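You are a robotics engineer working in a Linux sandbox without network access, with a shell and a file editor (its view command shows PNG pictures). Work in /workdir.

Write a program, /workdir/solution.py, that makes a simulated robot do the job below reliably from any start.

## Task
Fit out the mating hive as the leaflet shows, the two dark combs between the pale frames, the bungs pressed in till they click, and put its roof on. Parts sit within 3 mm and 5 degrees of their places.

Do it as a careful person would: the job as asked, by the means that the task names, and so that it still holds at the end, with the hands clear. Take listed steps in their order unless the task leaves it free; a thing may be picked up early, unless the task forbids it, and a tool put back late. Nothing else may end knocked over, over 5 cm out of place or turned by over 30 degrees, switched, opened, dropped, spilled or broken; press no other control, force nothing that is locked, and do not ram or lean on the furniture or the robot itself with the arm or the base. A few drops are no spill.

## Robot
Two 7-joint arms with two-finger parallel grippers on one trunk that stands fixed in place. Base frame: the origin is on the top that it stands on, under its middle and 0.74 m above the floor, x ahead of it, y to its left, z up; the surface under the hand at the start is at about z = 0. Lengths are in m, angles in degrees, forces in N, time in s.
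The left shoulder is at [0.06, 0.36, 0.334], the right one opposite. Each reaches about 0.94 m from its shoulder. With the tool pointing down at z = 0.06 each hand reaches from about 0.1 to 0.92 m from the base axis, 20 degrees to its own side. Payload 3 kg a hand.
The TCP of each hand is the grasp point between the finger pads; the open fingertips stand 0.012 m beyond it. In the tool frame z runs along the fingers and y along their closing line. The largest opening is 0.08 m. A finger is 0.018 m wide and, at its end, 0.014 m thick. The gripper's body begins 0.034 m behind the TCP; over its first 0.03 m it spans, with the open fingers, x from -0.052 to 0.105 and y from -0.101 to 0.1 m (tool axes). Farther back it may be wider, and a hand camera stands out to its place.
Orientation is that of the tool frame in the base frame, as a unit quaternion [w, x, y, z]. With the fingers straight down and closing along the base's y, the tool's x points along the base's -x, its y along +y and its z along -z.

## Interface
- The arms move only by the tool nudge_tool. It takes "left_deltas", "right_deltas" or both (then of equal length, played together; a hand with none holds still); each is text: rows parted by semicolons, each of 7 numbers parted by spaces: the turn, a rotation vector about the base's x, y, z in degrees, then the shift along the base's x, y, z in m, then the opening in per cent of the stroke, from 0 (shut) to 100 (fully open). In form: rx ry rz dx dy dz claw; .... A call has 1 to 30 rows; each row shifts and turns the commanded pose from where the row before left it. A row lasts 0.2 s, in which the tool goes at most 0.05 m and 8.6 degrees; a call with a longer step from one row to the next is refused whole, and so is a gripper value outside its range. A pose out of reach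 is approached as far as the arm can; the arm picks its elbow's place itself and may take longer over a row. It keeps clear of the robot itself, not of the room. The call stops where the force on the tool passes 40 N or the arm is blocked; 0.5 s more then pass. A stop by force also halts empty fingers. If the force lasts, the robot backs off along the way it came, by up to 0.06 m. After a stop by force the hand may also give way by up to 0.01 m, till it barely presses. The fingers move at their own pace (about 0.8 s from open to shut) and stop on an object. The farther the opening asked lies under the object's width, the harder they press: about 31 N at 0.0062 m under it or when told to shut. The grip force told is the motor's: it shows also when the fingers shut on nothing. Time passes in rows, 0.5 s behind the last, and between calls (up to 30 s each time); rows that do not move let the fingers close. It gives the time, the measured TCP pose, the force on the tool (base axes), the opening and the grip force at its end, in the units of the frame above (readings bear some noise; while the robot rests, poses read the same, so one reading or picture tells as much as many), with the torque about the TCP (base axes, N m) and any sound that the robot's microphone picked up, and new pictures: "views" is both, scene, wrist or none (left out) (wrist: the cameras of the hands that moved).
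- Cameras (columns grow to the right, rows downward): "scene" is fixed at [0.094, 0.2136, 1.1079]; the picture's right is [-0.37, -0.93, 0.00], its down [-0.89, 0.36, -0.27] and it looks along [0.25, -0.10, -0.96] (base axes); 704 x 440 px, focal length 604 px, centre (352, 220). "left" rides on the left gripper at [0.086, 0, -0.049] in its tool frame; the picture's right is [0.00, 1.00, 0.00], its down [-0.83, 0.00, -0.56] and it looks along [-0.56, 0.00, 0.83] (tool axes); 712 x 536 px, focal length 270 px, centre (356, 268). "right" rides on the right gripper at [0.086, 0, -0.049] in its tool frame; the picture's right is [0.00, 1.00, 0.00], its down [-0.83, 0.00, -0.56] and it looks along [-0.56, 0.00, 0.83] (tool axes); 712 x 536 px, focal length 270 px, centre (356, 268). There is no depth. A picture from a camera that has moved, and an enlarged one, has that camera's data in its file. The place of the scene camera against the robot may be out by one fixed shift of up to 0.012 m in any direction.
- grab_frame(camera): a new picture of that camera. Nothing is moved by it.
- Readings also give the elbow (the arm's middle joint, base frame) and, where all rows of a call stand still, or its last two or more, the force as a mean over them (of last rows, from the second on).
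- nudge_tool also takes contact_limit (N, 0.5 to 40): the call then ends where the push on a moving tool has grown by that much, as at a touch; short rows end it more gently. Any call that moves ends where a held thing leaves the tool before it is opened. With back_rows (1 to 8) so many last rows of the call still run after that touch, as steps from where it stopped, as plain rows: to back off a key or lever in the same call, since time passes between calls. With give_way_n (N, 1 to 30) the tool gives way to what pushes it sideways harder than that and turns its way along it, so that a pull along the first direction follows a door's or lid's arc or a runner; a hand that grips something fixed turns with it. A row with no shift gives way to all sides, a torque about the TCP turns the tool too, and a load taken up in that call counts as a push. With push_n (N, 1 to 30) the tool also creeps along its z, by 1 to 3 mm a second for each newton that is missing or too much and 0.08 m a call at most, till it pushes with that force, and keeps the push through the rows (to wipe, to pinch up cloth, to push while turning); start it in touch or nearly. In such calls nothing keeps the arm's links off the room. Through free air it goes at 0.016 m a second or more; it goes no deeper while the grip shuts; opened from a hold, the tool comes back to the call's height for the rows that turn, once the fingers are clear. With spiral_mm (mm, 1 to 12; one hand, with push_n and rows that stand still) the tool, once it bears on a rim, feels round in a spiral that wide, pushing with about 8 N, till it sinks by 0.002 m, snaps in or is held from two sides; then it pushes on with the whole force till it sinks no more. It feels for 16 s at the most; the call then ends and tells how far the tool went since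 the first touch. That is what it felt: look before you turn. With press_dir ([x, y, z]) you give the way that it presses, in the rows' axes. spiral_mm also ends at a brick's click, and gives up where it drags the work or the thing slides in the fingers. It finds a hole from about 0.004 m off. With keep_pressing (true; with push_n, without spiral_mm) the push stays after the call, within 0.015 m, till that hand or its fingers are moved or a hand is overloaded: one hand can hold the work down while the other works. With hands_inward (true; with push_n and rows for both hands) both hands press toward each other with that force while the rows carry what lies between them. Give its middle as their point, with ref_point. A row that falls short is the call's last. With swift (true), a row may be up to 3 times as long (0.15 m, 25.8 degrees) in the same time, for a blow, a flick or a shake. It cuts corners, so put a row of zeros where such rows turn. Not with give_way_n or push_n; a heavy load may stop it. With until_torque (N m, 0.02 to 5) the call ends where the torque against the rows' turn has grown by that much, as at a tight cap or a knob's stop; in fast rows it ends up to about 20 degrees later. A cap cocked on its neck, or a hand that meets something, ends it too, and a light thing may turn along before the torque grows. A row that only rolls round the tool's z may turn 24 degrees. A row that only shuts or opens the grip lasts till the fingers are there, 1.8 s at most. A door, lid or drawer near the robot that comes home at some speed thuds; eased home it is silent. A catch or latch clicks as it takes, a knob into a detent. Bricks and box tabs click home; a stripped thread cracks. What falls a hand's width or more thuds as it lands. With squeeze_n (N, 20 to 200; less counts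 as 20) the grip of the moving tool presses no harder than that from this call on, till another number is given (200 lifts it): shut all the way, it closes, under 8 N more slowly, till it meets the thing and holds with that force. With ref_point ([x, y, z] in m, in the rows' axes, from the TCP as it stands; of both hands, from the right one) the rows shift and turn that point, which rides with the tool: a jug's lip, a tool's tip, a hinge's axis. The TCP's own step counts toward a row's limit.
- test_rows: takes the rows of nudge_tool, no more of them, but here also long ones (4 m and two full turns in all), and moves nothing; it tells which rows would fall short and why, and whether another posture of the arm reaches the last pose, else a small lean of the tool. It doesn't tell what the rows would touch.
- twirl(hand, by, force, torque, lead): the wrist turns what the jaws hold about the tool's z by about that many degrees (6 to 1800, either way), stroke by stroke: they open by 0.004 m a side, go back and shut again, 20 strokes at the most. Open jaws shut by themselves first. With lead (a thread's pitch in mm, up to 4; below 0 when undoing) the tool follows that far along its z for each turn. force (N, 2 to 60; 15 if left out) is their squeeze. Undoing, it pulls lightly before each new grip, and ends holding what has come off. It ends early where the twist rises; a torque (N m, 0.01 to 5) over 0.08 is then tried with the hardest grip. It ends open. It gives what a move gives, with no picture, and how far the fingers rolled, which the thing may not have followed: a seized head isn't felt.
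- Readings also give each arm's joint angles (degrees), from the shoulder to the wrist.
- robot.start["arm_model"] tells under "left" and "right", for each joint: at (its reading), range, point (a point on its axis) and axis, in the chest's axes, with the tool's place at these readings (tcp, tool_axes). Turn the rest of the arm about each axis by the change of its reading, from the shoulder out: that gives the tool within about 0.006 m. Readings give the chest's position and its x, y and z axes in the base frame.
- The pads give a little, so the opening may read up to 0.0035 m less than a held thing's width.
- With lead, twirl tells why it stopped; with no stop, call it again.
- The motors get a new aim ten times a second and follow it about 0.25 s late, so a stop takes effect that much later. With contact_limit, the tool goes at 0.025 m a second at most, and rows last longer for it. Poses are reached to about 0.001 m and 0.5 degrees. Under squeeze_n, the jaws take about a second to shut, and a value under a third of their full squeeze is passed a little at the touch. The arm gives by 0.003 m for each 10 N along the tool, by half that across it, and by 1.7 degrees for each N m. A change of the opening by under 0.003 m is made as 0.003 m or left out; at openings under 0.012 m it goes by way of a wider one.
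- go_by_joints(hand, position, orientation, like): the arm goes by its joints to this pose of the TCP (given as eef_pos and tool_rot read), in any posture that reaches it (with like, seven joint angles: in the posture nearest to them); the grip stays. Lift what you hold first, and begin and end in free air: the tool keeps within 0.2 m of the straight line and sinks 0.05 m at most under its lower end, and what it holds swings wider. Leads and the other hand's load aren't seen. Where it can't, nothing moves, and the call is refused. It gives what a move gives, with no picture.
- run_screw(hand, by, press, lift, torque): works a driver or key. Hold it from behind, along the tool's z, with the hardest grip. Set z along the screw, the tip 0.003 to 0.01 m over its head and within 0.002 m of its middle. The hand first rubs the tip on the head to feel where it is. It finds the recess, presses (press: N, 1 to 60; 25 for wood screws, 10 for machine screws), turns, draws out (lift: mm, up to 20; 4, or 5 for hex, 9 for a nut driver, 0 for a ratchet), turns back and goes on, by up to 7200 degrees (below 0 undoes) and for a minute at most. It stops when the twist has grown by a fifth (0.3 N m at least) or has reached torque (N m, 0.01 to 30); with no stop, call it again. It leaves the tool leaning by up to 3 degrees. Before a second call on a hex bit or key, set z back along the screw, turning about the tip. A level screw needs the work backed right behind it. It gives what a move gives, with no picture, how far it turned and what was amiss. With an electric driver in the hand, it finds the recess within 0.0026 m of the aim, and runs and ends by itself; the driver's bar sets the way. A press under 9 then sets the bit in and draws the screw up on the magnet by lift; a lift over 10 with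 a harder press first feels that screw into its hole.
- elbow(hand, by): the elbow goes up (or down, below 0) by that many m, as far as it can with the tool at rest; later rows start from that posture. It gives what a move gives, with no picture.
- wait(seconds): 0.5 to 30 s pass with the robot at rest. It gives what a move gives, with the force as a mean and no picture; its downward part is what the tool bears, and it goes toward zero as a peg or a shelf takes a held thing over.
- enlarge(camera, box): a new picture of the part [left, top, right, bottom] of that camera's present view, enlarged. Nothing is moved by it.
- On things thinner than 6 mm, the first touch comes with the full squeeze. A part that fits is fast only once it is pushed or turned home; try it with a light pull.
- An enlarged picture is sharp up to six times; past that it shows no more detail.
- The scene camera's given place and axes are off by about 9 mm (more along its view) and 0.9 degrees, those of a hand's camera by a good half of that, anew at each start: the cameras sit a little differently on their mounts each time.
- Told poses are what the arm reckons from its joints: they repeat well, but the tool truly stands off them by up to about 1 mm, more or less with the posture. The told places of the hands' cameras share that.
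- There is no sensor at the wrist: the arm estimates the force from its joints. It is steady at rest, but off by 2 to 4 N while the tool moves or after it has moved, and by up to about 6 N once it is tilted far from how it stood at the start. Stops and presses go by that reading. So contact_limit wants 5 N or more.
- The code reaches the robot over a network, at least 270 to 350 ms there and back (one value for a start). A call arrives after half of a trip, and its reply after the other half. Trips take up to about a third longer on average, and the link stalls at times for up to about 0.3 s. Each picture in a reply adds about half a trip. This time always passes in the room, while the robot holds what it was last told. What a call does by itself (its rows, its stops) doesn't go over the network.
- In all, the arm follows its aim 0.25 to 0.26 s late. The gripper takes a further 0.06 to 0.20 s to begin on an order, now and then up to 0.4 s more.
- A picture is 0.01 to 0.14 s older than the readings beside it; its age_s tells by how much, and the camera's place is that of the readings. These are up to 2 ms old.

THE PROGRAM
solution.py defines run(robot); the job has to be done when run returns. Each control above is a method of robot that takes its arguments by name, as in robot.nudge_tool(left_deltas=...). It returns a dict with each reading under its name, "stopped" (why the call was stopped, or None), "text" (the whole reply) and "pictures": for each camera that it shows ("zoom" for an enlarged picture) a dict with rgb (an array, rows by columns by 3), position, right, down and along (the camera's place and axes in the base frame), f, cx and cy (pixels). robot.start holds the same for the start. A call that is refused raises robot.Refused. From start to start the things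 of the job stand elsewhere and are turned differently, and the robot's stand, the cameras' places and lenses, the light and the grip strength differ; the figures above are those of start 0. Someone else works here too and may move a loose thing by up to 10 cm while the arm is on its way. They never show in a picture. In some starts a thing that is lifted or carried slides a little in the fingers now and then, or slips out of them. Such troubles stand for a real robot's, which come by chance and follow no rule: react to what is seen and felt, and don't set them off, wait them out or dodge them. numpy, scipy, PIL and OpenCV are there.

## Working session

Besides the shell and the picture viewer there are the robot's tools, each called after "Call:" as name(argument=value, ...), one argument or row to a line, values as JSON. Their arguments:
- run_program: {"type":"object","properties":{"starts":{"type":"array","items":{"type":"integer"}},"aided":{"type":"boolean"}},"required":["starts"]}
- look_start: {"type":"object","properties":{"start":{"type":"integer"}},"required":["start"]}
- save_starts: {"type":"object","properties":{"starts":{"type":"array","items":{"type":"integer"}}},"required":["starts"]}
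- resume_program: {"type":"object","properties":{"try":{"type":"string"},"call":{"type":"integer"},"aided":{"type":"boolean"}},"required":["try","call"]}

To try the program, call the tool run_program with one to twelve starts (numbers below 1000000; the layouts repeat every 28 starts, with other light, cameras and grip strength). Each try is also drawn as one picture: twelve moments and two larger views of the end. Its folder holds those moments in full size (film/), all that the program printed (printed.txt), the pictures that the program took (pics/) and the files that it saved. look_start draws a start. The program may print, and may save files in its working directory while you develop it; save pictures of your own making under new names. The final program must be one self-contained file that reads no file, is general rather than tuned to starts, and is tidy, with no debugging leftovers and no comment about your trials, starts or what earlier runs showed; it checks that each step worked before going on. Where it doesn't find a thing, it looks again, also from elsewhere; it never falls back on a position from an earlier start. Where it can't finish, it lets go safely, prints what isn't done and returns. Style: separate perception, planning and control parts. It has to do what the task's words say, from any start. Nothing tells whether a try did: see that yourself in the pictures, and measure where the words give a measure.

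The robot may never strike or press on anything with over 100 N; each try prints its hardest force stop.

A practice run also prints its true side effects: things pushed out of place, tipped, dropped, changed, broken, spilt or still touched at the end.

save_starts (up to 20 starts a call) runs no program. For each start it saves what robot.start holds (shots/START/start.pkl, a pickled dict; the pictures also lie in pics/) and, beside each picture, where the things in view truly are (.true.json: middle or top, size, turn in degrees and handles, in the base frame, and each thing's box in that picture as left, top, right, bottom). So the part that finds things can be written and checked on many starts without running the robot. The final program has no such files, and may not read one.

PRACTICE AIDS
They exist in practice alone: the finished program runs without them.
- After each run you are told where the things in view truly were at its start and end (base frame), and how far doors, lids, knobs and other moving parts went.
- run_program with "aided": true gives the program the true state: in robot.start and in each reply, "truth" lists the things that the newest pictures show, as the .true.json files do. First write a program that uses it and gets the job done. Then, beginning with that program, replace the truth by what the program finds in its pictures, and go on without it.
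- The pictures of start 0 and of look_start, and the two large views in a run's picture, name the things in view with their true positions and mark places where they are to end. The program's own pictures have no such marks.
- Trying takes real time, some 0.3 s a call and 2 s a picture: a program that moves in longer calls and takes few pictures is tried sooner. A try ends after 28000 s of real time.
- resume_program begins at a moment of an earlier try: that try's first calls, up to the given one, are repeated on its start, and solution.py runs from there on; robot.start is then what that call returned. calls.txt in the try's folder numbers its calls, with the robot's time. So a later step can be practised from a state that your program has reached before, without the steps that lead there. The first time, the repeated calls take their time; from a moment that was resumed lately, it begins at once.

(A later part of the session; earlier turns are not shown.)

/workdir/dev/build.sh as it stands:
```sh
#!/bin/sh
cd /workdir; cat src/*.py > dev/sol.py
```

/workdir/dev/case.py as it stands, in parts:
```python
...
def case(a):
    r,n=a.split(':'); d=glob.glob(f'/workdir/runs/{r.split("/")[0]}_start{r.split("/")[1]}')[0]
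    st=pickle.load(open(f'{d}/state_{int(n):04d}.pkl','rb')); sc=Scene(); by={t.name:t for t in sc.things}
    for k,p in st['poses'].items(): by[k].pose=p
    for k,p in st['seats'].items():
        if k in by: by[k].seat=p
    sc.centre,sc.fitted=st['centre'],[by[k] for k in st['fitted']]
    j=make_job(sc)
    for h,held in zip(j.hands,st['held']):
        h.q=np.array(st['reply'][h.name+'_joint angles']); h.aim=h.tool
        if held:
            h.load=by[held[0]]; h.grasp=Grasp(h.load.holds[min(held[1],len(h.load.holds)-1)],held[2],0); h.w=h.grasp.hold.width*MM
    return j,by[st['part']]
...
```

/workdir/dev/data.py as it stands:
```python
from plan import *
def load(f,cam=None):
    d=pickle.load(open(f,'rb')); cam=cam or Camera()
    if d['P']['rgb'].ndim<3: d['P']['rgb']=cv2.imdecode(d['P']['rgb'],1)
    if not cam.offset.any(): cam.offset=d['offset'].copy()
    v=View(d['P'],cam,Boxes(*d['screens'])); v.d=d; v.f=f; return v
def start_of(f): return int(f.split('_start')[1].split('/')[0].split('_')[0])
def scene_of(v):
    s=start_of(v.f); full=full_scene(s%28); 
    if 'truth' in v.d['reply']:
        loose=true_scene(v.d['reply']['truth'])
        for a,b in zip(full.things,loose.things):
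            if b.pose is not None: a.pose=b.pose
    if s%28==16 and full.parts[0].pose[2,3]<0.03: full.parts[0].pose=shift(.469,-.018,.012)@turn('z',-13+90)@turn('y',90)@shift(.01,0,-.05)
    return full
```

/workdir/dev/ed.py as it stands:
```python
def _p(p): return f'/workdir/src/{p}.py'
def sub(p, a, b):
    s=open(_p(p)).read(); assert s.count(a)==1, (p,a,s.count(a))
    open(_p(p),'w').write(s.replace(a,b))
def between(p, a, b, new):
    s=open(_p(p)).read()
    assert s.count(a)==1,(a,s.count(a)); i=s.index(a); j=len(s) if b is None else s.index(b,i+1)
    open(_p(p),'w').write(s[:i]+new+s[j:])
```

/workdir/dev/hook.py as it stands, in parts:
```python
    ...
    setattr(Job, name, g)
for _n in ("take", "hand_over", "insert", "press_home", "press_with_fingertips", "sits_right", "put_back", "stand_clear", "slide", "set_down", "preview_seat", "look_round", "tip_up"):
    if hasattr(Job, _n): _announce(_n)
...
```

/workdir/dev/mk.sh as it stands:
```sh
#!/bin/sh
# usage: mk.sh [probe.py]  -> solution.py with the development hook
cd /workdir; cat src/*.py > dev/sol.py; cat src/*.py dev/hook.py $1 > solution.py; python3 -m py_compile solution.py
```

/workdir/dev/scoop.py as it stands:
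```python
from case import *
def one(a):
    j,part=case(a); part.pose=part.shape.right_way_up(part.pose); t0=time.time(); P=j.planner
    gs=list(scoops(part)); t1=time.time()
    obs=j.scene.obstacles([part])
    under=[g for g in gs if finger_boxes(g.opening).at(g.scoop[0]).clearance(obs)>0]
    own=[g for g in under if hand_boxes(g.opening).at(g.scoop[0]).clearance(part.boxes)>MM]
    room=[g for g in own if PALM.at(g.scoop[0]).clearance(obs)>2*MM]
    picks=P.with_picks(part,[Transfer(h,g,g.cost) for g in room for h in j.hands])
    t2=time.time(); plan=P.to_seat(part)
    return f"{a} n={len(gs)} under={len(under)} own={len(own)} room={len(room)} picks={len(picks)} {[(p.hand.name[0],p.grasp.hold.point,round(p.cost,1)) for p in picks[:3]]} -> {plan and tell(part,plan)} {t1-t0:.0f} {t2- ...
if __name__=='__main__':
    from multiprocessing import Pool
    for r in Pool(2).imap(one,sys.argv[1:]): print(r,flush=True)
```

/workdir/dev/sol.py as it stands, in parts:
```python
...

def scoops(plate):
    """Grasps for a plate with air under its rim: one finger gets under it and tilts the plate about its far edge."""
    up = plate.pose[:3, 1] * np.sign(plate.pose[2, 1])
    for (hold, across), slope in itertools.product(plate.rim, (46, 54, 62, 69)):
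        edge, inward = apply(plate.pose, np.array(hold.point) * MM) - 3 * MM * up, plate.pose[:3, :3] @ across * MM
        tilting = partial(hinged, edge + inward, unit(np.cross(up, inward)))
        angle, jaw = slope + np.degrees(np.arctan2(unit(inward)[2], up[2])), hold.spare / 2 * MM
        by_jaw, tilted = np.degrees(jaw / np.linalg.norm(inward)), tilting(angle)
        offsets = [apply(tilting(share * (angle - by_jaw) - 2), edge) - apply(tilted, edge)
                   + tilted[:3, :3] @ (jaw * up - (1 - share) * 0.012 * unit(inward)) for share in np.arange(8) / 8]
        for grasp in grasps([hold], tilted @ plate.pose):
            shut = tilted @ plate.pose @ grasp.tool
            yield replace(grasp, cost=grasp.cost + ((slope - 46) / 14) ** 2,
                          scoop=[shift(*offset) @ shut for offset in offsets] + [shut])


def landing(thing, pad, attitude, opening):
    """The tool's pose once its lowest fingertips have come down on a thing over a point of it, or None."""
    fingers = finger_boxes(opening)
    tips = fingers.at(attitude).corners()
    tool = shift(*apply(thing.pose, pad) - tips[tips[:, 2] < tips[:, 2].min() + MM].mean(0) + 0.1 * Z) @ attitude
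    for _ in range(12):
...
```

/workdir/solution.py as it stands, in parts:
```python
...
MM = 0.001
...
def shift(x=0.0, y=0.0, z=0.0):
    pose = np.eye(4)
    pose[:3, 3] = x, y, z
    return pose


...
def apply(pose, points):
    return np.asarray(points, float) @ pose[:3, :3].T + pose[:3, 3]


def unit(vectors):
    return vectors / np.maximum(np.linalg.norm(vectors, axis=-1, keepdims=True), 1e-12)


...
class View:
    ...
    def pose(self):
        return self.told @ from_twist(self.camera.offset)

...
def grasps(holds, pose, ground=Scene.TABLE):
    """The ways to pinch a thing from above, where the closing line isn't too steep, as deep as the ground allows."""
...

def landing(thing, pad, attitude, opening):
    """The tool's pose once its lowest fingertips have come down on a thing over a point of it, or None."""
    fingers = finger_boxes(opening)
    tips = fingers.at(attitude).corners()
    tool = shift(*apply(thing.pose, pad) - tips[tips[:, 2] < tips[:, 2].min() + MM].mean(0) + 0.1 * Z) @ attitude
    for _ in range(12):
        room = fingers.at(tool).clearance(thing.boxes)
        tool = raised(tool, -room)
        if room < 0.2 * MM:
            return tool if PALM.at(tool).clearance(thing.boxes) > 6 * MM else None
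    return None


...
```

View /tmp/m.jpg

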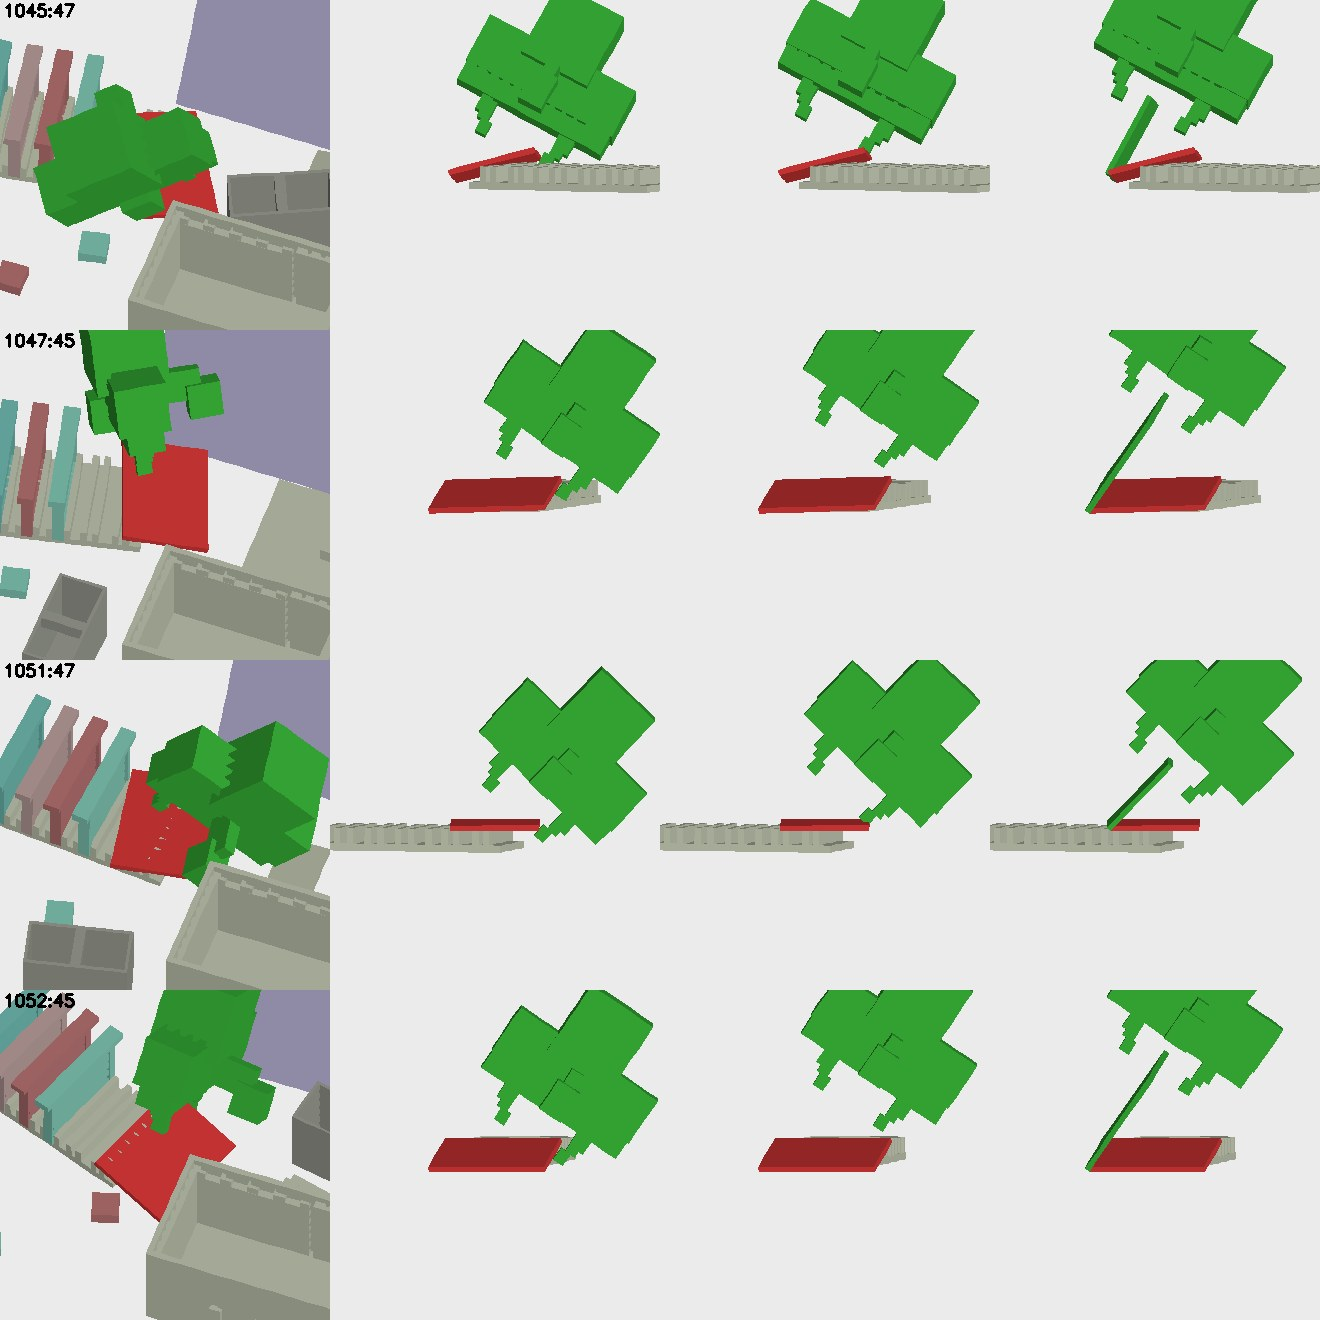

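```bash
cd /workdir; cat > /tmp/e1.py <<'EOF'
from ed import *
between('f_planner', 'def scoops(plate):', 'def landing(thing', '''def scoops(plate):
    """Grasps for a plate with air under its rim: one finger gets under it and tilts the plate about its far edge.

    The finger comes a little short and low, and presses inward as it rises. The shutting jaw does the last tilting.
    """
    up = plate.pose[:3, 1] * np.sign(plate.pose[2, 1])
    for (hold, across), slope in itertools.product(plate.rim, (46, 54, 62, 69)):
        edge, inward = apply(plate.pose, np.array(hold.point) * MM) - 3 * MM * up, plate.pose[:3, :3] @ unit(across)
        span, jaw = np.linalg.norm(across) * MM, hold.spare / 2 * MM
        tilting = partial(hinged, edge + span * inward, np.cross(up, inward))
        angle = slope + np.degrees(np.arctan2(inward[2], up[2]))
        tilted, arc = tilting(angle), angle - np.degrees(jaw / span)
        offsets = [apply(tilting(share * arc - 2), edge + 5 * MM * (share > 0) * inward)
                   - apply(tilted, edge - jaw * up + (12 - 7 * share) * MM * inward) for share in np.arange(8) / 8]
        for grasp in grasps([hold], tilted @ plate.pose):
            shut = tilted @ plate.pose @ grasp.tool
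            yield replace(grasp, cost=grasp.cost + ((slope - 46) / 14) ** 2,
                          scoop=[shift(*offset) @ shut for offset in offsets] + [shut])


''')
EOF
dev/py /tmp/e1.py; sh dev/build.sh; sed -i 's/"look_round", "tip_up")/"look_round", "scoop")/' dev/hook.py; dev/py scoop.py $(cut -d' ' -f1-8 /tmp/sc.txt) | sed 's/np.float64//g'; sh dev/mk.sh dev/inject_ex.py
```

```text
040/1045:47 n=1568 under=299 own=217 room=14 picks=16 [('r', (-60, 0, 112), (2.8)), ('r', (-40, 0, 112), (2.8)), ('r', (-40, 0, 112), (3.7))] -> fit excluder left cost 9.1 (-40, 0, 112) w6   1 2 7s
040/1046:47 n=1568 under=271 own=257 room=6 picks=6 [('r', (75, 0, 101), (4.9)), ('r', (75, 0, 101), (5.8)), ('r', (75, 0, 86), (6.7))] -> fit excluder right cost 6.2 (75, 0, 101) w6 MEET  0 1 53s
040/1047:45 n=1568 under=304 own=285 room=18 picks=14 [('l', (-75, 0, 101), (3.3)), ('l', (-75, 0, 86), (4.3)), ('l', (-75, 0, 101), (4.7))] -> fit excluder left cost 3.7 (-75, 0, 101) w6 MEET  0 1 54s
040/1050:45 n=1568 under=179 own=165 room=3 picks=1 [('r', (-40, 0, 112), (6.6))] -> fit excluder right cost 13.2 (-40, 0, 112) w6   1 1 9s
040/1051:47 n=1568 under=1163 own=1028 room=176 picks=279 [('l', (20, 0, 0), (0.8)), ('l', (20, 0, 0), (0.8)), ('l', (0, 0, 0), (0.9))] -> fit excluder right cost 3.5 (0, 0, 0) w6 MEET  1 10 59s
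040/1052:45 n=1568 under=220 own=211 room=59 picks=77 [('l', (75, 0, 86), (2.1)), ('l', (75, 0, 101), (2.2)), ('l', (75, 0, 71), (2.5))] -> fit excluder left cost 2.4 (75, 0, 86) w6 MEET  0 3 44s
031/1008:107 n=1568 under=356 own=266 room=121 picks=102 [('r', (60, 0, 112), (1.1)), ('r', (60, 0, 112), (1.5)), ('r', (-60, 0, 0), (2.3))] -> fit excluder right cost 4.1 (40, 0, 112) w6   0 4 5s
031/1026:147 n=1568 under=374 own=330 room=0 picks=0 [] -> None 0 0 37s
```

Call:
run_program(
  starts=[1045,1046,1047,1050,1051,1052,1055,1056,1057,1058],
  aided=true,
)

```text
start 1045: the program ran to its end; ended at 229 s after 86 calls; force stops 0; side effects: none; picture: runs/042_start1045/film.png
truly, at the start (base frame, m): foundation frame middle [0.461, 0.159, 0.058], turned -81.0 degrees; comb frame middle [0.474, 0.08, 0.058], turned -81.0 degrees; comb frame middle [0.48, 0.041, 0.058], turned -81.0 degrees; foundation frame middle [0.468, 0.12, 0.058], turned -81.0 degrees; queen excluder middle [0.486, 0.001, 0.064], turned -81.0 degrees; entrance gate middle [0.552, -0.29, 0.004], turned 1.0 degrees; syrup feeder middle [0.437, -0.241, 0.053], turned -156.0 degrees; crown board middle [0.194, -0.519, 0.013], turned 12.0 degrees; hive roof middle [0.469, -0.553, 0.032], turned -95.0 degrees; cork bung middle [0.335, -0.025, 0.012], turned -98.0 degrees; cork bung middle [0.254, 0.058, 0.012], turned -32.0 degrees; frame rack middle [0.477, 0.061, 0.014], turned -81.0 degrees; mating hive middle [0.258, -0.25, 0.069], turned -90.0 degrees; leaflet middle [0.684, -0.25, 0.133], turned -90.0 degrees
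truly, at the end (base frame, m): foundation frame middle [0.461, 0.16, 0.058], turned -81.0 degrees; comb frame middle [0.474, 0.081, 0.058], turned -81.0 degrees; comb frame middle [0.48, 0.041, 0.058], turned -81.0 degrees; foundation frame middle [0.467, 0.12, 0.058], turned -81.0 degrees; queen excluder middle [0.274, -0.292, 0.068], turned 90.0 degrees; entrance gate middle [0.552, -0.29, 0.004], turned 1.0 degrees; syrup feeder middle [0.437, -0.241, 0.053], turned -156.0 degrees; crown board middle [0.194, -0.519, 0.013], turned 12.0 degrees; hive roof middle [0.469, -0.553, 0.032], turned -95.0 degrees; cork bung middle [0.335, -0.025, 0.012], turned -98.0 degrees; cork bung middle [0.254, 0.058, 0.012], turned -32.0 degrees; mating hive middle [0.258, -0.25, 0.069], turned -90.0 degrees; leaflet middle [0.684, -0.25, 0.133], turned -90.0 degrees
excluder: the excluder slipped out of the left hand
excluder: the excluder slipped out of the left hand
END True

start 1046: the program ran to its end; ended at 196 s after 76 calls; force stops 0; side effects: none; picture: runs/042_start1046/film.png
truly, at the start (base frame, m): foundation frame middle [0.446, 0.168, 0.058], turned -74.0 degrees; comb frame middle [0.468, 0.091, 0.058], turned -74.0 degrees; comb frame middle [0.478, 0.052, 0.058], turned -74.0 degrees; foundation frame middle [0.457, 0.129, 0.058], turned -74.0 degrees; queen excluder middle [0.489, 0.013, 0.064], turned -74.0 degrees; entrance gate middle [0.194, -0.01, 0.004], turned 167.0 degrees; syrup feeder middle [0.42, -0.251, 0.053], turned 171.0 degrees; crown board middle [0.243, -0.543, 0.013], turned -79.0 degrees; hive roof middle [0.469, -0.534, 0.032], turned -87.0 degrees; cork bung middle [0.346, 0.021, 0.012], turned -90.0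 degrees; cork bung middle [0.275, 0.028, 0.012], turned -75.0 degrees; leaflet middle [0.684, -0.25, 0.133], turned -90.0 degrees; frame rack middle [0.473, 0.071, 0.014], turned -74.0 degrees; mating hive middle [0.258, -0.25, 0.069], turned -90.0 degrees
truly, at the end (base frame, m): foundation frame middle [0.446, 0.168, 0.058], turned -74.0 degrees; comb frame middle [0.468, 0.091, 0.058], turned -74.0 degrees; comb frame middle [0.478, 0.052, 0.058], turned -74.0 degrees; foundation frame middle [0.457, 0.129, 0.058], turned -74.0 degrees; queen excluder middle [0.275, -0.292, 0.068], turned -90.0 degrees; entrance gate middle [0.194, -0.01, 0.004], turned 167.0 degrees; crown board middle [0.243, -0.543, 0.013], turned -79.0 degrees; hive roof middle [0.469, -0.534, 0.032], turned -87.0 degrees; cork bung middle [0.275, 0.028, 0.012], turned -75.0 degrees; mating hive middle [0.257, -0.25, 0.069], turned -90.0 degrees; leaflet middle [0.685, -0.25, 0.133], turned -90.0 degrees
excluder: the excluder slipped out of the left hand
END True

start 1047: the program ran to its end; ended at 743 s after 219 calls; force stops 0; side effects: none; picture: runs/042_start1047/film.png
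truly, at the start (base frame, m): foundation frame middle [0.487, 0.52, 0.058], turned -78.0 degrees; comb frame middle [0.504, 0.442, 0.058], turned -78.0 degrees; comb frame middle [0.512, 0.403, 0.058], turned -78.0 degrees; foundation frame middle [0.496, 0.481, 0.058], turned -78.0 degrees; queen excluder middle [0.521, 0.364, 0.064], turned -78.0 degrees; entrance gate middle [0.27, 0.493, 0.004], turned -145.0 degrees; syrup feeder middle [0.273, 0.316, 0.053], turned -91.0 degrees; crown board middle [0.174, -0.146, 0.013], turned 171.0 degrees; hive roof middle [0.524, 0.013, 0.032], turned -90.0 degrees; cork bung middle [0.366, 0.417, 0.012], turned -87.0 degrees; cork bung middle [0.371, 0.51, 0.012], turned 122.0 degrees; leaflet middle [0.737, 0.132, 0.133], turned -90.0 degrees; frame rack middle [0.508, 0.423, 0.014], turned -78.0 degrees; mating hive middle [0.307, 0.1, 0.069], turned -90.0 degrees
truly, at the end (base frame, m): foundation frame middle [0.487, 0.52, 0.058], turned -78.0 degrees; comb frame middle [0.505, 0.442, 0.058], turned -78.0 degrees; comb frame middle [0.513, 0.403, 0.058], turned -78.0 degrees; foundation frame middle [0.496, 0.481, 0.058], turned -78.0 degrees; queen excluder middle [0.346, 0.34, 0.003], turned 104.0 degrees; entrance gate middle [0.27, 0.493, 0.004], turned -145.0 degrees; syrup feeder middle [0.481, -0.271, 0.053], turned -90.0 degrees; crown board middle [0.174, -0.146, 0.013], turned 171.0 degrees; hive roof middle [0.524, 0.013, 0.032], turned -90.0 degrees; cork bung middle [0.359, 0.648, 0.012], turned -88.0 degrees; cork bung middle [0.371, 0.51, 0.012], turned 122.0 degrees; frame rack middle [0.508, 0.423, 0.014], turned -78.0 degrees
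excluder: the excluder slipped out of the left hand
excluder: the left hand missed the excluder
excluder: the excluder is not where it was
excluder: the left hand missed the excluder
excluder: the excluder is not where it was
excluder: the left hand missed the excluder
excluder: the excluder is not where it was
excluder: the left hand missed the excluder
excluder: the feeder is not where it was
excluder: there is no way to take the excluder to its seat
FAILED the excluder could not be fitted at None
END False

start 1050: the program crashed; ended at 345 s after 112 calls; force stops 0; side effects: mh excluder is still touched; picture: runs/042_start1050/film.png
truly, at the start (base frame, m): foundation frame middle [0.478, 0.343, 0.058], turned -91.0 degrees; comb frame middle [0.476, 0.263, 0.058], turned -91.0 degrees; comb frame middle [0.475, 0.223, 0.058], turned -91.0 degrees; foundation frame middle [0.477, 0.303, 0.058], turned -91.0 degrees; queen excluder middle [0.475, 0.183, 0.064], turned -91.0 degrees; entrance gate middle [0.158, 0.175, 0.004], turned -45.0 degrees; syrup feeder middle [0.45, 0.041, 0.053], turned 100.0 degrees; crown board middle [0.239, -0.385, 0.013], turned -92.0 degrees; hive roof middle [0.444, -0.343, 0.032], turned -86.0 degrees; cork bung middle [0.345, 0.191, 0.012], turned -116.0 degrees; cork bung middle [0.299, 0.34, 0.012], turned 42.0 degrees; leaflet middle [0.676, -0.033, 0.133], turned -88.0 degrees; frame rack middle [0.476, 0.243, 0.014], turned -91.0 degrees
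truly, at the end (base frame, m): foundation frame middle [0.478, 0.344, 0.058], turned -92.0 degrees; comb frame middle [0.476, 0.264, 0.058], turned -92.0 degrees; comb frame middle [0.475, 0.224, 0.058], turned -92.0 degrees; foundation frame middle [0.477, 0.304, 0.058], turned -92.0 degrees; queen excluder middle [0.426, 0.005, 0.273], turned 40.0 degrees; entrance gate middle [0.158, 0.175, 0.004], turned -45.0 degrees; syrup feeder middle [0.451, 0.035, 0.053], turned 96.0 degrees; crown board middle [0.239, -0.385, 0.013], turned -92.0 degrees; hive roof middle [0.444, -0.343, 0.032], turned -86.0 degrees; cork bung middle [0.332, 0.197, 0.012], turned -124.0 degrees; cork bung middle [0.299, 0.34, 0.012], turned 42.0 degrees; leaflet middle [0.676, -0.033, 0.133], turned -88.0 degrees; mating hive middle [0.257, -0.051, 0.069], turned -90.0 degrees; frame rack middle [0.476, 0.244, 0.014], turned -92.0 degrees
excluder: the excluder slipped out of the left hand
excluder: the left hand missed the excluder
excluder: the excluder is not where it was
excluder: the left hand missed the excluder
excluder: the excluder is not where it was
excluder: the excluder is the other way round
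Traceback (most recent call last):
  File "solution.py", line 2979, in run
    job.do_step(job.scene.excluder)
    ~~~~~~~~~~~^^^^^^^^^^^^^^^^^^^^
  File "solution.py", line 2965, in _lenient
    try: _step(self, part)
         ~~~~~^^^^^^^^^^^^
  File "solution.py", line 2924, in _saved_step
    return _do_step(self, part)
  File "solution.py", line 2778, in do_step
    self.advance(part, keep_hold=tries_in_hand <= 3)
    ~~~~~~~~~~~~^^^^^^^^^^^^^^^^^^^^^^^^^^^^^^^^^^^^
  File "solution.py", line 2760, in advance
    thing, plan = self.planner.next_move(part)
                  ~~~~~~~~~~~~~~~~~~~~~~^^^^^^
  File "solution.py", line 2906, in _kept_move
    reply={k: v for k, v in _LINK[0].reply.items() if k != 'pictures'}, held=[(h.load.name, h.load.holds.index(h.grasp.hold), h.grasp.tool) if h.load else None for h in self.hands],
                                                                                            ~~~~~~~~~~~~~~~~~~^^^^^^^^^^^^^^
ValueError: Hold(point=(-75, 0, 11), axis=array([0., 1., 0.]), width=6, depth=20, spare=72, cost=0.0, fits=False, tilts=(0, 15, -15, 30, -30, 38, 45), flips=(1, -1)) is not in list

start 1051: the program ran to its end; ended at 684 s after 217 calls; force stops 0; side effects: none; picture: runs/042_start1051/film.png
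truly, at the start (base frame, m): foundation frame middle [0.467, 0.177, 0.058], turned -95.0 degrees; comb frame middle [0.461, 0.097, 0.058], turned -95.0 degrees; comb frame middle [0.457, 0.058, 0.058], turned -95.0 degrees; foundation frame middle [0.464, 0.137, 0.058], turned -95.0 degrees; queen excluder middle [0.454, 0.018, 0.064], turned -95.0 degrees; entrance gate middle [0.461, -0.201, 0.004], turned -86.0 degrees; syrup feeder middle [0.195, -0.002, 0.053], turned -167.0 degrees; crown board middle [0.18, -0.562, 0.013], turned 140.0 degrees; hive roof middle [0.468, -0.574, 0.032], turned -85.0 degrees; cork bung middle [0.291, 0.058, 0.012], turned 143.0 degrees; cork bung middle [0.299, 0.168, 0.012], turned -118.0 degrees; mating hive middle [0.258, -0.25, 0.069], turned -90.0 degrees; leaflet middle [0.684, -0.25, 0.133], turned -90.0 degrees; frame rack middle [0.459, 0.078, 0.014], turned -95.0 degrees
truly, at the end (base frame, m): foundation frame middle [0.467, 0.177, 0.058], turned -95.0 degrees; comb frame middle [0.461, 0.097, 0.058], turned -95.0 degrees; comb frame middle [0.457, 0.058, 0.058], turned -95.0 degrees; foundation frame middle [0.464, 0.137, 0.058], turned -95.0 degrees; queen excluder middle [0.274, -0.298, 0.068], turned -92.0 degrees; entrance gate middle [0.461, -0.201, 0.004], turned -86.0 degrees; syrup feeder middle [0.195, -0.002, 0.053], turned -167.0 degrees; crown board middle [0.18, -0.562, 0.013], turned 140.0 degrees; hive roof middle [0.468, -0.574, 0.032], turned -85.0 degrees; cork bung middle [0.291, 0.058, 0.012], turned 143.0 degrees; cork bung middle [0.299, 0.168, 0.012], turned -118.0 degrees; mating hive middle [0.257, -0.256, 0.069], turned -91.0 degrees; leaflet middle [0.684, -0.25, 0.133], turned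 -90.0 degrees
excluder: the excluder slipped out of the left hand
excluder: the right hand missed the excluder
excluder: the excluder is not where it was
excluder: the right hand missed the excluder
excluder: the excluder is not where it was
excluder: the right hand missed the excluder
excluder: the excluder is not where it was
excluder: the right hand missed the excluder
excluder: the excluder is not where it was
excluder: the right hand missed the excluder
excluder: the excluder is not where it was
END True

start 1052: the program crashed; ended at 186 s after 67 calls; force stops 0; side effects: mh excluder is still touched; picture: runs/042_start1052/film.png
truly, at the start (base frame, m): foundation frame middle [0.547, 0.427, 0.058], turned -110.0 degrees; comb frame middle [0.52, 0.352, 0.058], turned -110.0 degrees; comb frame middle [0.506, 0.315, 0.058], turned -110.0 degrees; foundation frame middle [0.533, 0.39, 0.058], turned -110.0 degrees; queen excluder middle [0.493, 0.277, 0.064], turned -110.0 degrees; entrance gate middle [0.469, -0.018, 0.012], turned -13.0 degrees; syrup feeder middle [0.548, -0.038, 0.053], turned 170.0 degrees; crown board middle [0.269, -0.227, 0.013], turned 0.0 degrees; hive roof middle [0.511, -0.348, 0.032], turned -90.0 degrees; cork bung middle [0.373, 0.231, 0.012], turned -69.0 degrees; cork bung middle [0.264, 0.353, 0.012], turned -93.0 degrees; mating hive middle [0.308, 0.0, 0.069], turned -90.0 degrees; frame rack middle [0.513, 0.333, 0.014], turned -110.0 degrees; leaflet middle [0.734, 0.0, 0.133], turned -90.0 degrees
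truly, at the end (base frame, m): foundation frame middle [0.547, 0.427, 0.058], turned -110.0 degrees; comb frame middle [0.52, 0.352, 0.058], turned -110.0 degrees; comb frame middle [0.506, 0.314, 0.058], turned -110.0 degrees; foundation frame middle [0.533, 0.39, 0.058], turned -110.0 degrees; queen excluder middle [0.297, -0.048, 0.25], turned 91.0 degrees; entrance gate middle [0.469, -0.018, 0.012], turned -13.0 degrees; syrup feeder middle [0.548, -0.038, 0.053], turned 170.0 degrees; crown board middle [0.269, -0.227, 0.013], turned 0.0 degrees; hive roof middle [0.511, -0.348, 0.032], turned -90.0 degrees; cork bung middle [0.373, 0.231, 0.012], turned -69.0 degrees; cork bung middle [0.264, 0.353, 0.012], turned -93.0 degrees; mating hive middle [0.293, -0.009, 0.069], turned -91.0 degrees; leaflet middle [0.734, 0.0, 0.133], turned -90.0 degrees
excluder: the excluder slipped out of the left hand
excluder: the excluder can't be made out in the left hand
Traceback (most recent call last):
  File "solution.py", line 2979, in run
    job.do_step(job.scene.excluder)
    ~~~~~~~~~~~^^^^^^^^^^^^^^^^^^^^
  File "solution.py", line 2965, in _lenient
    try: _step(self, part)
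         ~~~~~^^^^^^^^^^^^
  File "solution.py", line 2924, in _saved_step
    return _do_step(self, part)
  File "solution.py", line 2778, in do_step
    self.advance(part, keep_hold=tries_in_hand <= 3)
    ~~~~~~~~~~~~^^^^^^^^^^^^^^^^^^^^^^^^^^^^^^^^^^^^
  File "solution.py", line 2760, in advance
    thing, plan = self.planner.next_move(part)
                  ~~~~~~~~~~~~~~~~~~~~~~^^^^^^
  File "solution.py", line 2906, in _kept_move
    reply={k: v for k, v in _LINK[0].reply.items() if k != 'pictures'}, held=[(h.load.name, h.load.holds.index(h.grasp.hold), h.grasp.tool) if h.load else None for h in self.hands],
                                                                                            ~~~~~~~~~~~~~~~~~~^^^^^^^^^^^^^^
ValueError: Hold(point=(-40, 0, 112), axis=array([0., 1., 0.]), width=6, depth=20, spare=72, cost=0.0, fits=True, tilts=(0, 15, -15, 30, -30, 38, 45), flips=(1, -1)) is not in list

start 1055: the program ran to its end; ended at 177 s after 67 calls; force stops 0; side effects: none; picture: runs/042_start1055/film.png
truly, at the start (base frame, m): foundation frame middle [0.512, 0.438, 0.058], turned -89.0 degrees; comb frame middle [0.513, 0.358, 0.058], turned -89.0 degrees; comb frame middle [0.513, 0.318, 0.058], turned -89.0 degrees; foundation frame middle [0.512, 0.398, 0.058], turned -89.0 degrees; queen excluder middle [0.514, 0.278, 0.064], turned -89.0 degrees; entrance gate middle [0.48, 0.008, 0.004], turned 90.0 degrees; syrup feeder middle [0.189, 0.21, 0.053], turned -66.0 degrees; crown board middle [0.229, -0.326, 0.013], turned -74.0 degrees; hive roof middle [0.501, -0.318, 0.032], turned -78.0 degrees; cork bung middle [0.255, 0.31, 0.012], turned -78.0 degrees; cork bung middle [0.354, 0.354, 0.012], turned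 121.0 degrees; leaflet middle [0.734, 0.0, 0.133], turned -90.0 degrees; frame rack middle [0.513, 0.338, 0.014], turned -89.0 degrees; mating hive middle [0.308, 0.0, 0.069], turned -90.0 degrees
truly, at the end (base frame, m): foundation frame middle [0.512, 0.438, 0.058], turned -89.0 degrees; comb frame middle [0.513, 0.358, 0.058], turned -89.0 degrees; comb frame middle [0.513, 0.318, 0.058], turned -89.0 degrees; foundation frame middle [0.512, 0.398, 0.058], turned -89.0 degrees; queen excluder middle [0.326, -0.042, 0.068], turned -90.0 degrees; entrance gate middle [0.48, 0.008, 0.004], turned 90.0 degrees; syrup feeder middle [0.189, 0.21, 0.053], turned -66.0 degrees; crown board middle [0.229, -0.326, 0.013], turned -74.0 degrees; hive roof middle [0.501, -0.318, 0.032], turned -78.0 degrees; cork bung middle [0.255, 0.31, 0.012], turned -78.0 degrees; mating hive middle [0.308, 0.0, 0.069], turned -90.0 degrees; leaflet middle [0.734, 0.0, 0.133], turned -90.0 degrees
excluder: the excluder slipped out of the left hand
END True

start 1056: the program ran to its end; ended at 167 s after 67 calls; force stops 0; side effects: none; picture: runs/042_start1056/film.png
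truly, at the start (base frame, m): foundation frame middle [0.521, 0.319, 0.058], turned -87.0 degrees; comb frame middle [0.525, 0.239, 0.058], turned -87.0 degrees; comb frame middle [0.527, 0.199, 0.058], turned -87.0 degrees; foundation frame middle [0.523, 0.279, 0.058], turned -87.0 degrees; queen excluder middle [0.529, 0.159, 0.064], turned -87.0 degrees; entrance gate middle [0.532, -0.153, 0.004], turned -67.0 degrees; syrup feeder middle [0.24, 0.147, 0.053], turned 136.0 degrees; crown board middle [0.315, -0.474, 0.013], turned 89.0 degrees; hive roof middle [0.526, -0.366, 0.032], turned -90.0 degrees; cork bung middle [0.385, 0.199, 0.012], turned -108.0 degrees; cork bung middle [0.251, 0.26, 0.012], turned 67.0 degrees; leaflet middle [0.732, -0.067, 0.133], turned -90.0 degrees; mating hive middle [0.308, -0.1, 0.069], turned -90.0 degrees; frame rack middle [0.526, 0.219, 0.014], turned -87.0 degrees
truly, at the end (base frame, m): foundation frame middle [0.521, 0.319, 0.058], turned -87.0 degrees; comb frame middle [0.525, 0.239, 0.058], turned -87.0 degrees; comb frame middle [0.527, 0.199, 0.058], turned -87.0 degrees; foundation frame middle [0.523, 0.279, 0.058], turned -87.0 degrees; queen excluder middle [0.325, -0.142, 0.068], turned -90.0 degrees; entrance gate middle [0.532, -0.153, 0.004], turned -67.0 degrees; syrup feeder middle [0.24, 0.147, 0.053], turned 136.0 degrees; crown board middle [0.315, -0.474, 0.013], turned 89.0 degrees; hive roof middle [0.526, -0.366, 0.032], turned -90.0 degrees; cork bung middle [0.385, 0.199, 0.012], turned -108.0 degrees; mating hive middle [0.307, -0.1, 0.069], turned -90.0 degrees; leaflet middle [0.732, -0.067, 0.133], turned -90.0 degrees
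excluder: the excluder slipped out of the left hand
END True

start 1057: the program ran to its end; ended at 244 s after 63 calls; force stops 0; side effects: none; picture: runs/042_start1057/film.png
truly, at the start (base frame, m): foundation frame middle [0.504, 0.376, 0.058], turned -85.0 degrees; comb frame middle [0.511, 0.297, 0.058], turned -85.0 degrees; comb frame middle [0.515, 0.257, 0.058], turned -85.0 degrees; foundation frame middle [0.507, 0.337, 0.058], turned -85.0 degrees; queen excluder middle [0.518, 0.217, 0.064], turned -85.0 degrees; entrance gate middle [0.471, -0.075, 0.004], turned -175.0 degrees; syrup feeder middle [0.225, 0.215, 0.053], turned -30.0 degrees; crown board middle [0.288, -0.315, 0.013], turned 100.0 degrees; hive roof middle [0.51, -0.328, 0.032], turned -86.0 degrees; cork bung middle [0.234, 0.336, 0.012], turned 45.0 degrees; cork bung middle [0.376, 0.338, 0.012], turned -104.0 degrees; leaflet middle [0.727, 0.023, 0.133], turned -90.0 degrees; frame rack middle [0.513, 0.277, 0.014], turned -85.0 degrees; mating hive middle [0.308, 0.0, 0.069], turned -90.0 degrees
truly, at the end (base frame, m): foundation frame middle [0.504, 0.376, 0.058], turned -85.0 degrees; comb frame middle [0.511, 0.297, 0.058], turned -85.0 degrees; comb frame middle [0.515, 0.257, 0.058], turned -85.0 degrees; foundation frame middle [0.507, 0.337, 0.058], turned -85.0 degrees; queen excluder middle [0.328, -0.016, 0.075], turned -150.0 degrees; entrance gate middle [0.471, -0.075, 0.004], turned -175.0 degrees; syrup feeder middle [0.225, 0.215, 0.053], turned -30.0 degrees; crown board middle [0.288, -0.315, 0.013], turned 100.0 degrees; hive roof middle [0.51, -0.328, 0.032], turned -86.0 degrees; cork bung middle [0.234, 0.336,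 0.012], turned 45.0 degrees; cork bung middle [0.376, 0.338, 0.012], turned -104.0 degrees
excluder: the excluder slipped out of the left hand
excluder: there is no way to take the excluder to its seat
excluder: there is no way to take the excluder to its seat
excluder: there is no way to take the excluder to its seat
FAILED the excluder could not be fitted at None
END False

start 1058: the program ran to its end; ended at 241 s after 98 calls; force stops 0; side effects: none; picture: runs/042_start1058/film.png
truly, at the start (base frame, m): foundation frame middle [0.418, 0.158, 0.058], turned -93.0 degrees; comb frame middle [0.413, 0.078, 0.058], turned -93.0 degrees; comb frame middle [0.411, 0.038, 0.058], turned -93.0 degrees; foundation frame middle [0.415, 0.118, 0.058], turned -93.0 degrees; queen excluder middle [0.408, -0.002, 0.064], turned -93.0 degrees; entrance gate middle [0.6, 0.056, 0.004], turned -84.0 degrees; syrup feeder middle [0.159, -0.005, 0.053], turned 127.0 degrees; crown board middle [0.156, -0.551, 0.013], turned 3.0 degrees; hive roof middle [0.459, -0.557, 0.032], turned 89.0 degrees; cork bung middle [0.269, 0.032, 0.012], turned -90.0 degrees; cork bung middle [0.271, 0.113, 0.012], turned 64.0 degrees; mating hive middle [0.258, -0.25, 0.069], turned -90.0 degrees; leaflet middle [0.672, -0.246, 0.133], turned -91.0 degrees; frame rack middle [0.412, 0.058, 0.014], turned -93.0 degrees
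truly, at the end (base frame, m): foundation frame middle [0.418, 0.158, 0.058], turned -93.0 degrees; comb frame middle [0.413, 0.078, 0.058], turned -93.0 degrees; comb frame middle [0.411, 0.038, 0.058], turned -93.0 degrees; foundation frame middle [0.415, 0.118, 0.058], turned -93.0 degrees; queen excluder middle [0.274, -0.293, 0.068], turned 90.0 degrees; syrup feeder middle [0.159, -0.005, 0.053], turned 127.0 degrees; crown board middle [0.156, -0.551, 0.013], turned 3.0 degrees; hive roof middle [0.459, -0.557, 0.032], turned 89.0 degrees; cork bung middle [0.269, 0.032, 0.012], turned -90.0 degrees; cork bung middle [0.271, 0.113, 0.012], turned 64.0 degrees; mating hive middle [0.257, -0.251, 0.069], turned -90.0 degrees
excluder: the excluder slipped out of the left hand
excluder: the excluder can't be made out in the left hand
excluder: the excluder can't be made out in the left hand
excluder: the excluder can't be made out in the left hand
END True
```

```bash
cd /workdir
python3 - <<'EOF'
s=open('dev/hook.py').read().replace("h.load.holds.index(h.grasp.hold)","[*h.load.holds, *[r[0] for r in h.load.rim]].index(h.grasp.hold)")
open('dev/hook.py','w').write(s)
s=open('dev/case.py').read().replace("h.load.holds[min(held[1],len(h.load.holds)-1)]","[*h.load.holds,*[r[0] for r in h.load.rim]][min(held[1],len(h.load.holds)+len(h.load.rim)-1)]")
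open('dev/case.py','w').write(s)
EOF
for s in 1045 1046 1047 1050 1051 1052 1055 1056 1058; do echo "== $s"; sed -n '/INJECT/,$p' runs/042_start$s/log.txt | grep "LIES\|PLAN\|missed\|STEP scoop" | sed 's/excluder//; s/LIES //; s/PLAN fit //; s/PRINT.*missed.*/MISS/; s/STEP //; s/ \+/ /g; s/ w6.*//; s/tilt [-0-9]* //' | tr '\n' '|' | cut -c1-800; echo; done
```

```text
== 1045
 left cost 3.2 (0, 0, 102)| left cost 4.5 (-45, 0, 102)|

== 1046
 #47 mid [ 544. -137. 91.] up [-0.6 0.01 0.8 ]| left cost 4.2 (0, 0, 102)|

== 1047
 #45 mid [380. 392. 28.] up [ 0.34 0.94 -0.01]| left cost 4.5 (40, 0, 112)|scoop|MISS| #56 mid [401. 369. 71.] up [0.33 0.55 0.77]| left cost 4.8 (20, 0, 102)| #67 mid [382. 381. 28.] up [-0.32 -0.95 0. ]| left cost 4.4 (-40, 0, 112)|scoop|MISS| #78 mid [402. 359. 70.] up [-0.32 -0.54 0.78]| left cost 6.1 (0, 0, 102)| #89 mid [384. 371. 27.] up [0.31 0.95 0.01]| left cost 3.6 (40, 0, 112)|scoop|MISS| #100 mid [403. 349. 68.] up [0.31 0.55 0.77]| left cost 5.5 (45, 0, 102)| #111 mid [386. 361. 27.] up [-0.31 0.95 -0.01]| left cost 2.3 (-40, 0, 0)|scoop|MISS| #122 mid [405. 338. 68.] up [-0.3 0.55 -0.78]| left cost 4.5 (0, 0, 10)| #141 mid [386. 349. 4.] up [ 0. 1. -0.01]|PLAN relay feeder right cost 8.6 (65, 0, 100) w3 308.4s| #163 mid [386. 349. 4.] up [ 0. 1. -0.01]|PLAN slide left cost 5

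== 1050
 #45 mid [411. 147. 34.] up [0.22 0.94 0.25]| left cost 3.7 (40, 0, 112)|scoop|MISS| #56 mid [388. 141. 61.] up [0.21 0.57 0.79]| left cost 3.3 (20, 0, 102)| #67 mid [390. 148. 30.] up [-0.23 -0.96 0.16]| left cost 9.1 (-40, 0, 112)|scoop|MISS| #78 mid [352. 141. 70.] up [-0.22 -0.35 0.91]|PLAN slide right cost 1.2 d=[-40.8 -81.55 -41.06] r=[0. 0. 0.] 8.6s| #91 mid [381. 150. 29.] up [-0.23 -0.96 0.16]| right cost 4.2 (-75, 0, 11)|scoop|

== 1051
 #47 mid [418. -83. 20.] up [-0. 0.96 0.29]| right cost 1.9 (-75, 0, 86)|scoop|MISS| #59 mid [381. -86. 77.] up [-0.77 0.56 0.29]| right cost 11.1 (-45, 0, 102)| #70 mid [407. -83. 19.] up [ 0. -0.96 0.27]| right cost 1.8 (75, 0, 101)|scoop|MISS| #82 mid [369. -86. 76.] up [ 0.77 -0.57 0.28]|PLAN slide left cost 1.3 d=[-14.96 2.84 47.63] r=[0. 0. 0.] 13.5s| #95 mid [395. -79. 19.] up [-0. 0.96 0.27]| right cost 1.7 (-75, 0, 101)|scoop|MISS| #107 mid [356. -84. 76.] up [-0.77 0.57 0.27]| right cost 2.3 (-65, 0, 102)| #118 mid [383. -74. 18.] up [ 0. -0.96 0.27]| right cost 1.9 (75, 0, 101)|scoop|MISS| #130 mid [345. -79. 76.] up [ 0.77 -0.57 0.28]|PLAN slide left cost 1.3 d=[ 1.69 23.59 44.05] r=[0. 0. 0.] 11.9s| #143 mid [372. -70. 18.] up [ 0. -0.97 0.25]| right cost 2.2 (75, 0, 86)|scoop

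== 1052
 #45 mid [452. 165. 18.] up [0.05 0.98 0.17]| left cost 10.4 (-40, 0, 112)|scoop|

== 1055
 left cost 2.2 (0, 0, 102)|

== 1056
 #45 mid [487. 45. 56.] up [0. 0. 1.]| left cost 3.1 (0, 0, 102)|

== 1058
 #47 mid [ 405. -105. 55.] up [ 0.04 -0.46 0.89]| left cost 4.4 (-45, 0, 102)| left cost 2.5 FROM HAND (-45, 0, 102)| left cost 5.7 FROM HAND (-45, 0, 102)| left cost 3.7 FROM HAND (-45, 0, 102)|
```

```bash
cd /workdir; for s in 1051 1047 1046; do echo "== $s"; grep -m1 -B6 -A4 "STEP scoop" runs/042_start$s/log.txt | sed "s/{'contact_limit': /{/; s/ \+/ /g" | cut -c1-170; done
```

```text
== 1051
 fit EXCLUDER s=3 sup=0.81 n=164 d=[0.01 0.04 0.01] r=[-0. -0. -0.03] -> [439.8 -34.3 35.1] [-107.04 -0.15 155.74]
#51 t=156.0 nudge r n=4 p=[492.7 -88.7 81.6] F=[-0.8 0.5 4. ] M=[-0.12 -0.35 0.17] w=80.1 
#52 t=156.0 grab_frame right
 fit EXCLUDER s=3 sup=0.98 n=164 d=[ 0.13 -0.46 -0.11] r=[-0.01 -0.03 0.03] -> [ 395.6 -131.8 2.6] [ 72.95 -0.16 155.7 ]
 fit EXCLUDER s=3 sup=0.98 n=164 d=[0. 0. 0.] r=[-0. -0. -0.] -> [439.8 -34.2 35.4] [-107.05 -0.16 155.7 ]
#53 t=160.1 nudge r n=12 {6.0} p=[467.8 -83.8 45.6] F=[0.1 0.5 2. ] M=[-0.08 -0.18 0.22] w=80.1 
STEP scoop
#54 t=167.0 nudge r n=30 {15.0} p=[426. -91.9 127.4] F=[0.3 0.6 2.6] M=[-0.18 -0.08 0.05] w=80.1 
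#55 t=168.4 nudge r n=3 {15.0} p=[421.2 -92.9 137. ] F=[0.5 0.8 1.7] M=[-0.11 0.02 0.05] w=80.1 
#56 t=170.1 nudge r n=1 p=[421.3 -92.9 136.7] F=[0.5 0.8 1.7] M=[-0.12 0.01 0.05] w=0.0 
#57 t=171.8 nudge r n=1 p=[421.3 -92.9 136.7] F=[0.5 0.8 1.7] M=[-0.1 0.01 0.05] w=78.1 
== 1047
#49 t=140.2 nudge l n=4 p=[347.2 440. 97.1] F=[-0.9 0.2 1. ] M=[-0.29 -0.08 0.19] w=77.9 
#50 t=140.2 grab_frame left
 fit EXCLUDER s=3 sup=0.76 n=182 d=[-0.23 -0.73 -0.36] r=[-0.37 0.26 -0.06] -> [392.6 336.5 28.1] [ 89.77 -19.73 -167.69]
 fit EXCLUDER s=3 sup=0.76 n=182 d=[ 0.04 -0.11 -0.03] r=[-0.06 0.01 -0.03] -> [368.8 446. 28.6] [ -90.29 -19.77 -167.7 ]
 best EXCLUDER sup=0.00 col=0.00 n=0 [0. 0. 0.] [0. 0. 0.] 0.3s
#51 t=144.4 nudge l n=12 {6.0} p=[346.9 412.8 61.3] F=[-0.1 -0.4 1.6] M=[-0.18 0.02 0.13] w=77.9 
STEP scoop
#52 t=149.3 nudge l n=20 {15.0} p=[374. 393.2 122. ] F=[-1.1 0.3 0.6] M=[-0.21 -0.08 0.12] w=77.9 
#53 t=151.1 nudge l n=1 p=[373.8 393.3 121.7] F=[-1.1 0.1 0. ] M=[-0.22 -0.07 0.12] w=0.0 
#54 t=152.9 nudge l n=1 p=[373.8 393.3 121.7] F=[-1. 0.2 0. ] M=[-0.23 -0.06 0.11] w=77.8 
PRINT excluder: the left hand missed the excluder
== 1046
```

```bash
cd /workdir; for s in 1052 1058; do echo "== $s"; grep -B7 "PRINT.*made out" runs/042_start$s/log.txt | grep "grab\|fit EX" | sed "s/ \+/ /g; s/->.*//" | cut -c1-130 | head -9; done; cat dev/ov.py | head -20
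```

```text
== 1052
#66 t=183.8 grab_frame left
 fit EXCLUDER s=2 sup=0.35 n=60 d=[3.66 0.6 2.42] r=[ 0.23 -1.52 -0.36] 
 fit EXCLUDER s=8 sup=0.32 n=60 d=[-2.64 0.33 0.54] r=[ 0.14 1.8 -0.55] 
 fit EXCLUDER s=14 sup=0.43 n=68 d=[29.72 -0.95 9.42] r=[ -0.29 -11.4 -0.92] 
== 1058
#67 t=181.7 grab_frame left
 fit EXCLUDER s=2 sup=0.29 n=104 d=[1.17 0.16 0.93] r=[-0.18 -0.62 0.51] 
 fit EXCLUDER s=8 sup=0.42 n=92 d=[21.91 0.38 12.96] r=[ -0.21 -11.98 0.7 ] 
 fit EXCLUDER s=14 sup=0.42 n=92 d=[23.97 1.07 11.11] r=[ -0.14 -11.16 1.06] 
#77 t=198.8 grab_frame left
 fit EXCLUDER s=2 sup=0.52 n=92 d=[-1.28 0.43 0.03] r=[-0.05 0.44 0.02] 
 fit EXCLUDER s=8 sup=0.52 n=74 d=[-1.36 -0.14 3.88] r=[-0.17 -2.35 -0.18] 
 fit EXCLUDER s=14 sup=0.53 n=86 d=[-1.21 -0.08 1.51] r=[-0.26 -1.29 -0.13] 
#83 t=206.2 grab_frame left
# usage: ov.py RUN n1 n2 ... -> /tmp/m.jpg with the last fit(s) of each view drawn
from data import *
import sol
def fits_of(f):
    out=[]
    if os.path.exists(f):
        with open(f,'rb') as h:
            while True:
                try: out.append(pickle.load(h))
                except EOFError: break
    return out
if __name__=='__main__':
    run=sys.argv[1]; ims=[]
    for n in sys.argv[2:]:
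        f=f'/workdir/runs/{run}/v{int(n):03d}'; v=load(f+'.pkl'); last={x[0]:x for x in fits_of(f+'.fits')}
        im=overlay(v,[(getattr(sol,k),x[2]) for k,x in last.items()],sc=1.0); cv2.putText(im,n,(5,20),0,.7,(0,255,255),2); ims.append(im)
    grid(ims,2 if len(ims)<5 else 3,'/tmp/m.jpg',w=1400 if len(ims)>1 else None)
```

```bash
cd /workdir; dev/py ov.py 042_start1052 66; cp /tmp/m.jpg /tmp/a.jpg; dev/py ov.py 042_start1058 67 77; python3 -c "
import cv2,numpy as np
a,b=cv2.imread('/tmp/a.jpg'),cv2.imread('/tmp/m.jpg')
f=lambda i:cv2.resize(i,(int(i.shape[1]*330/i.shape[0]),330))
cv2.imwrite('/tmp/m.jpg',np.hstack([f(a),f(b)]))"
```

```text
(no output)
```

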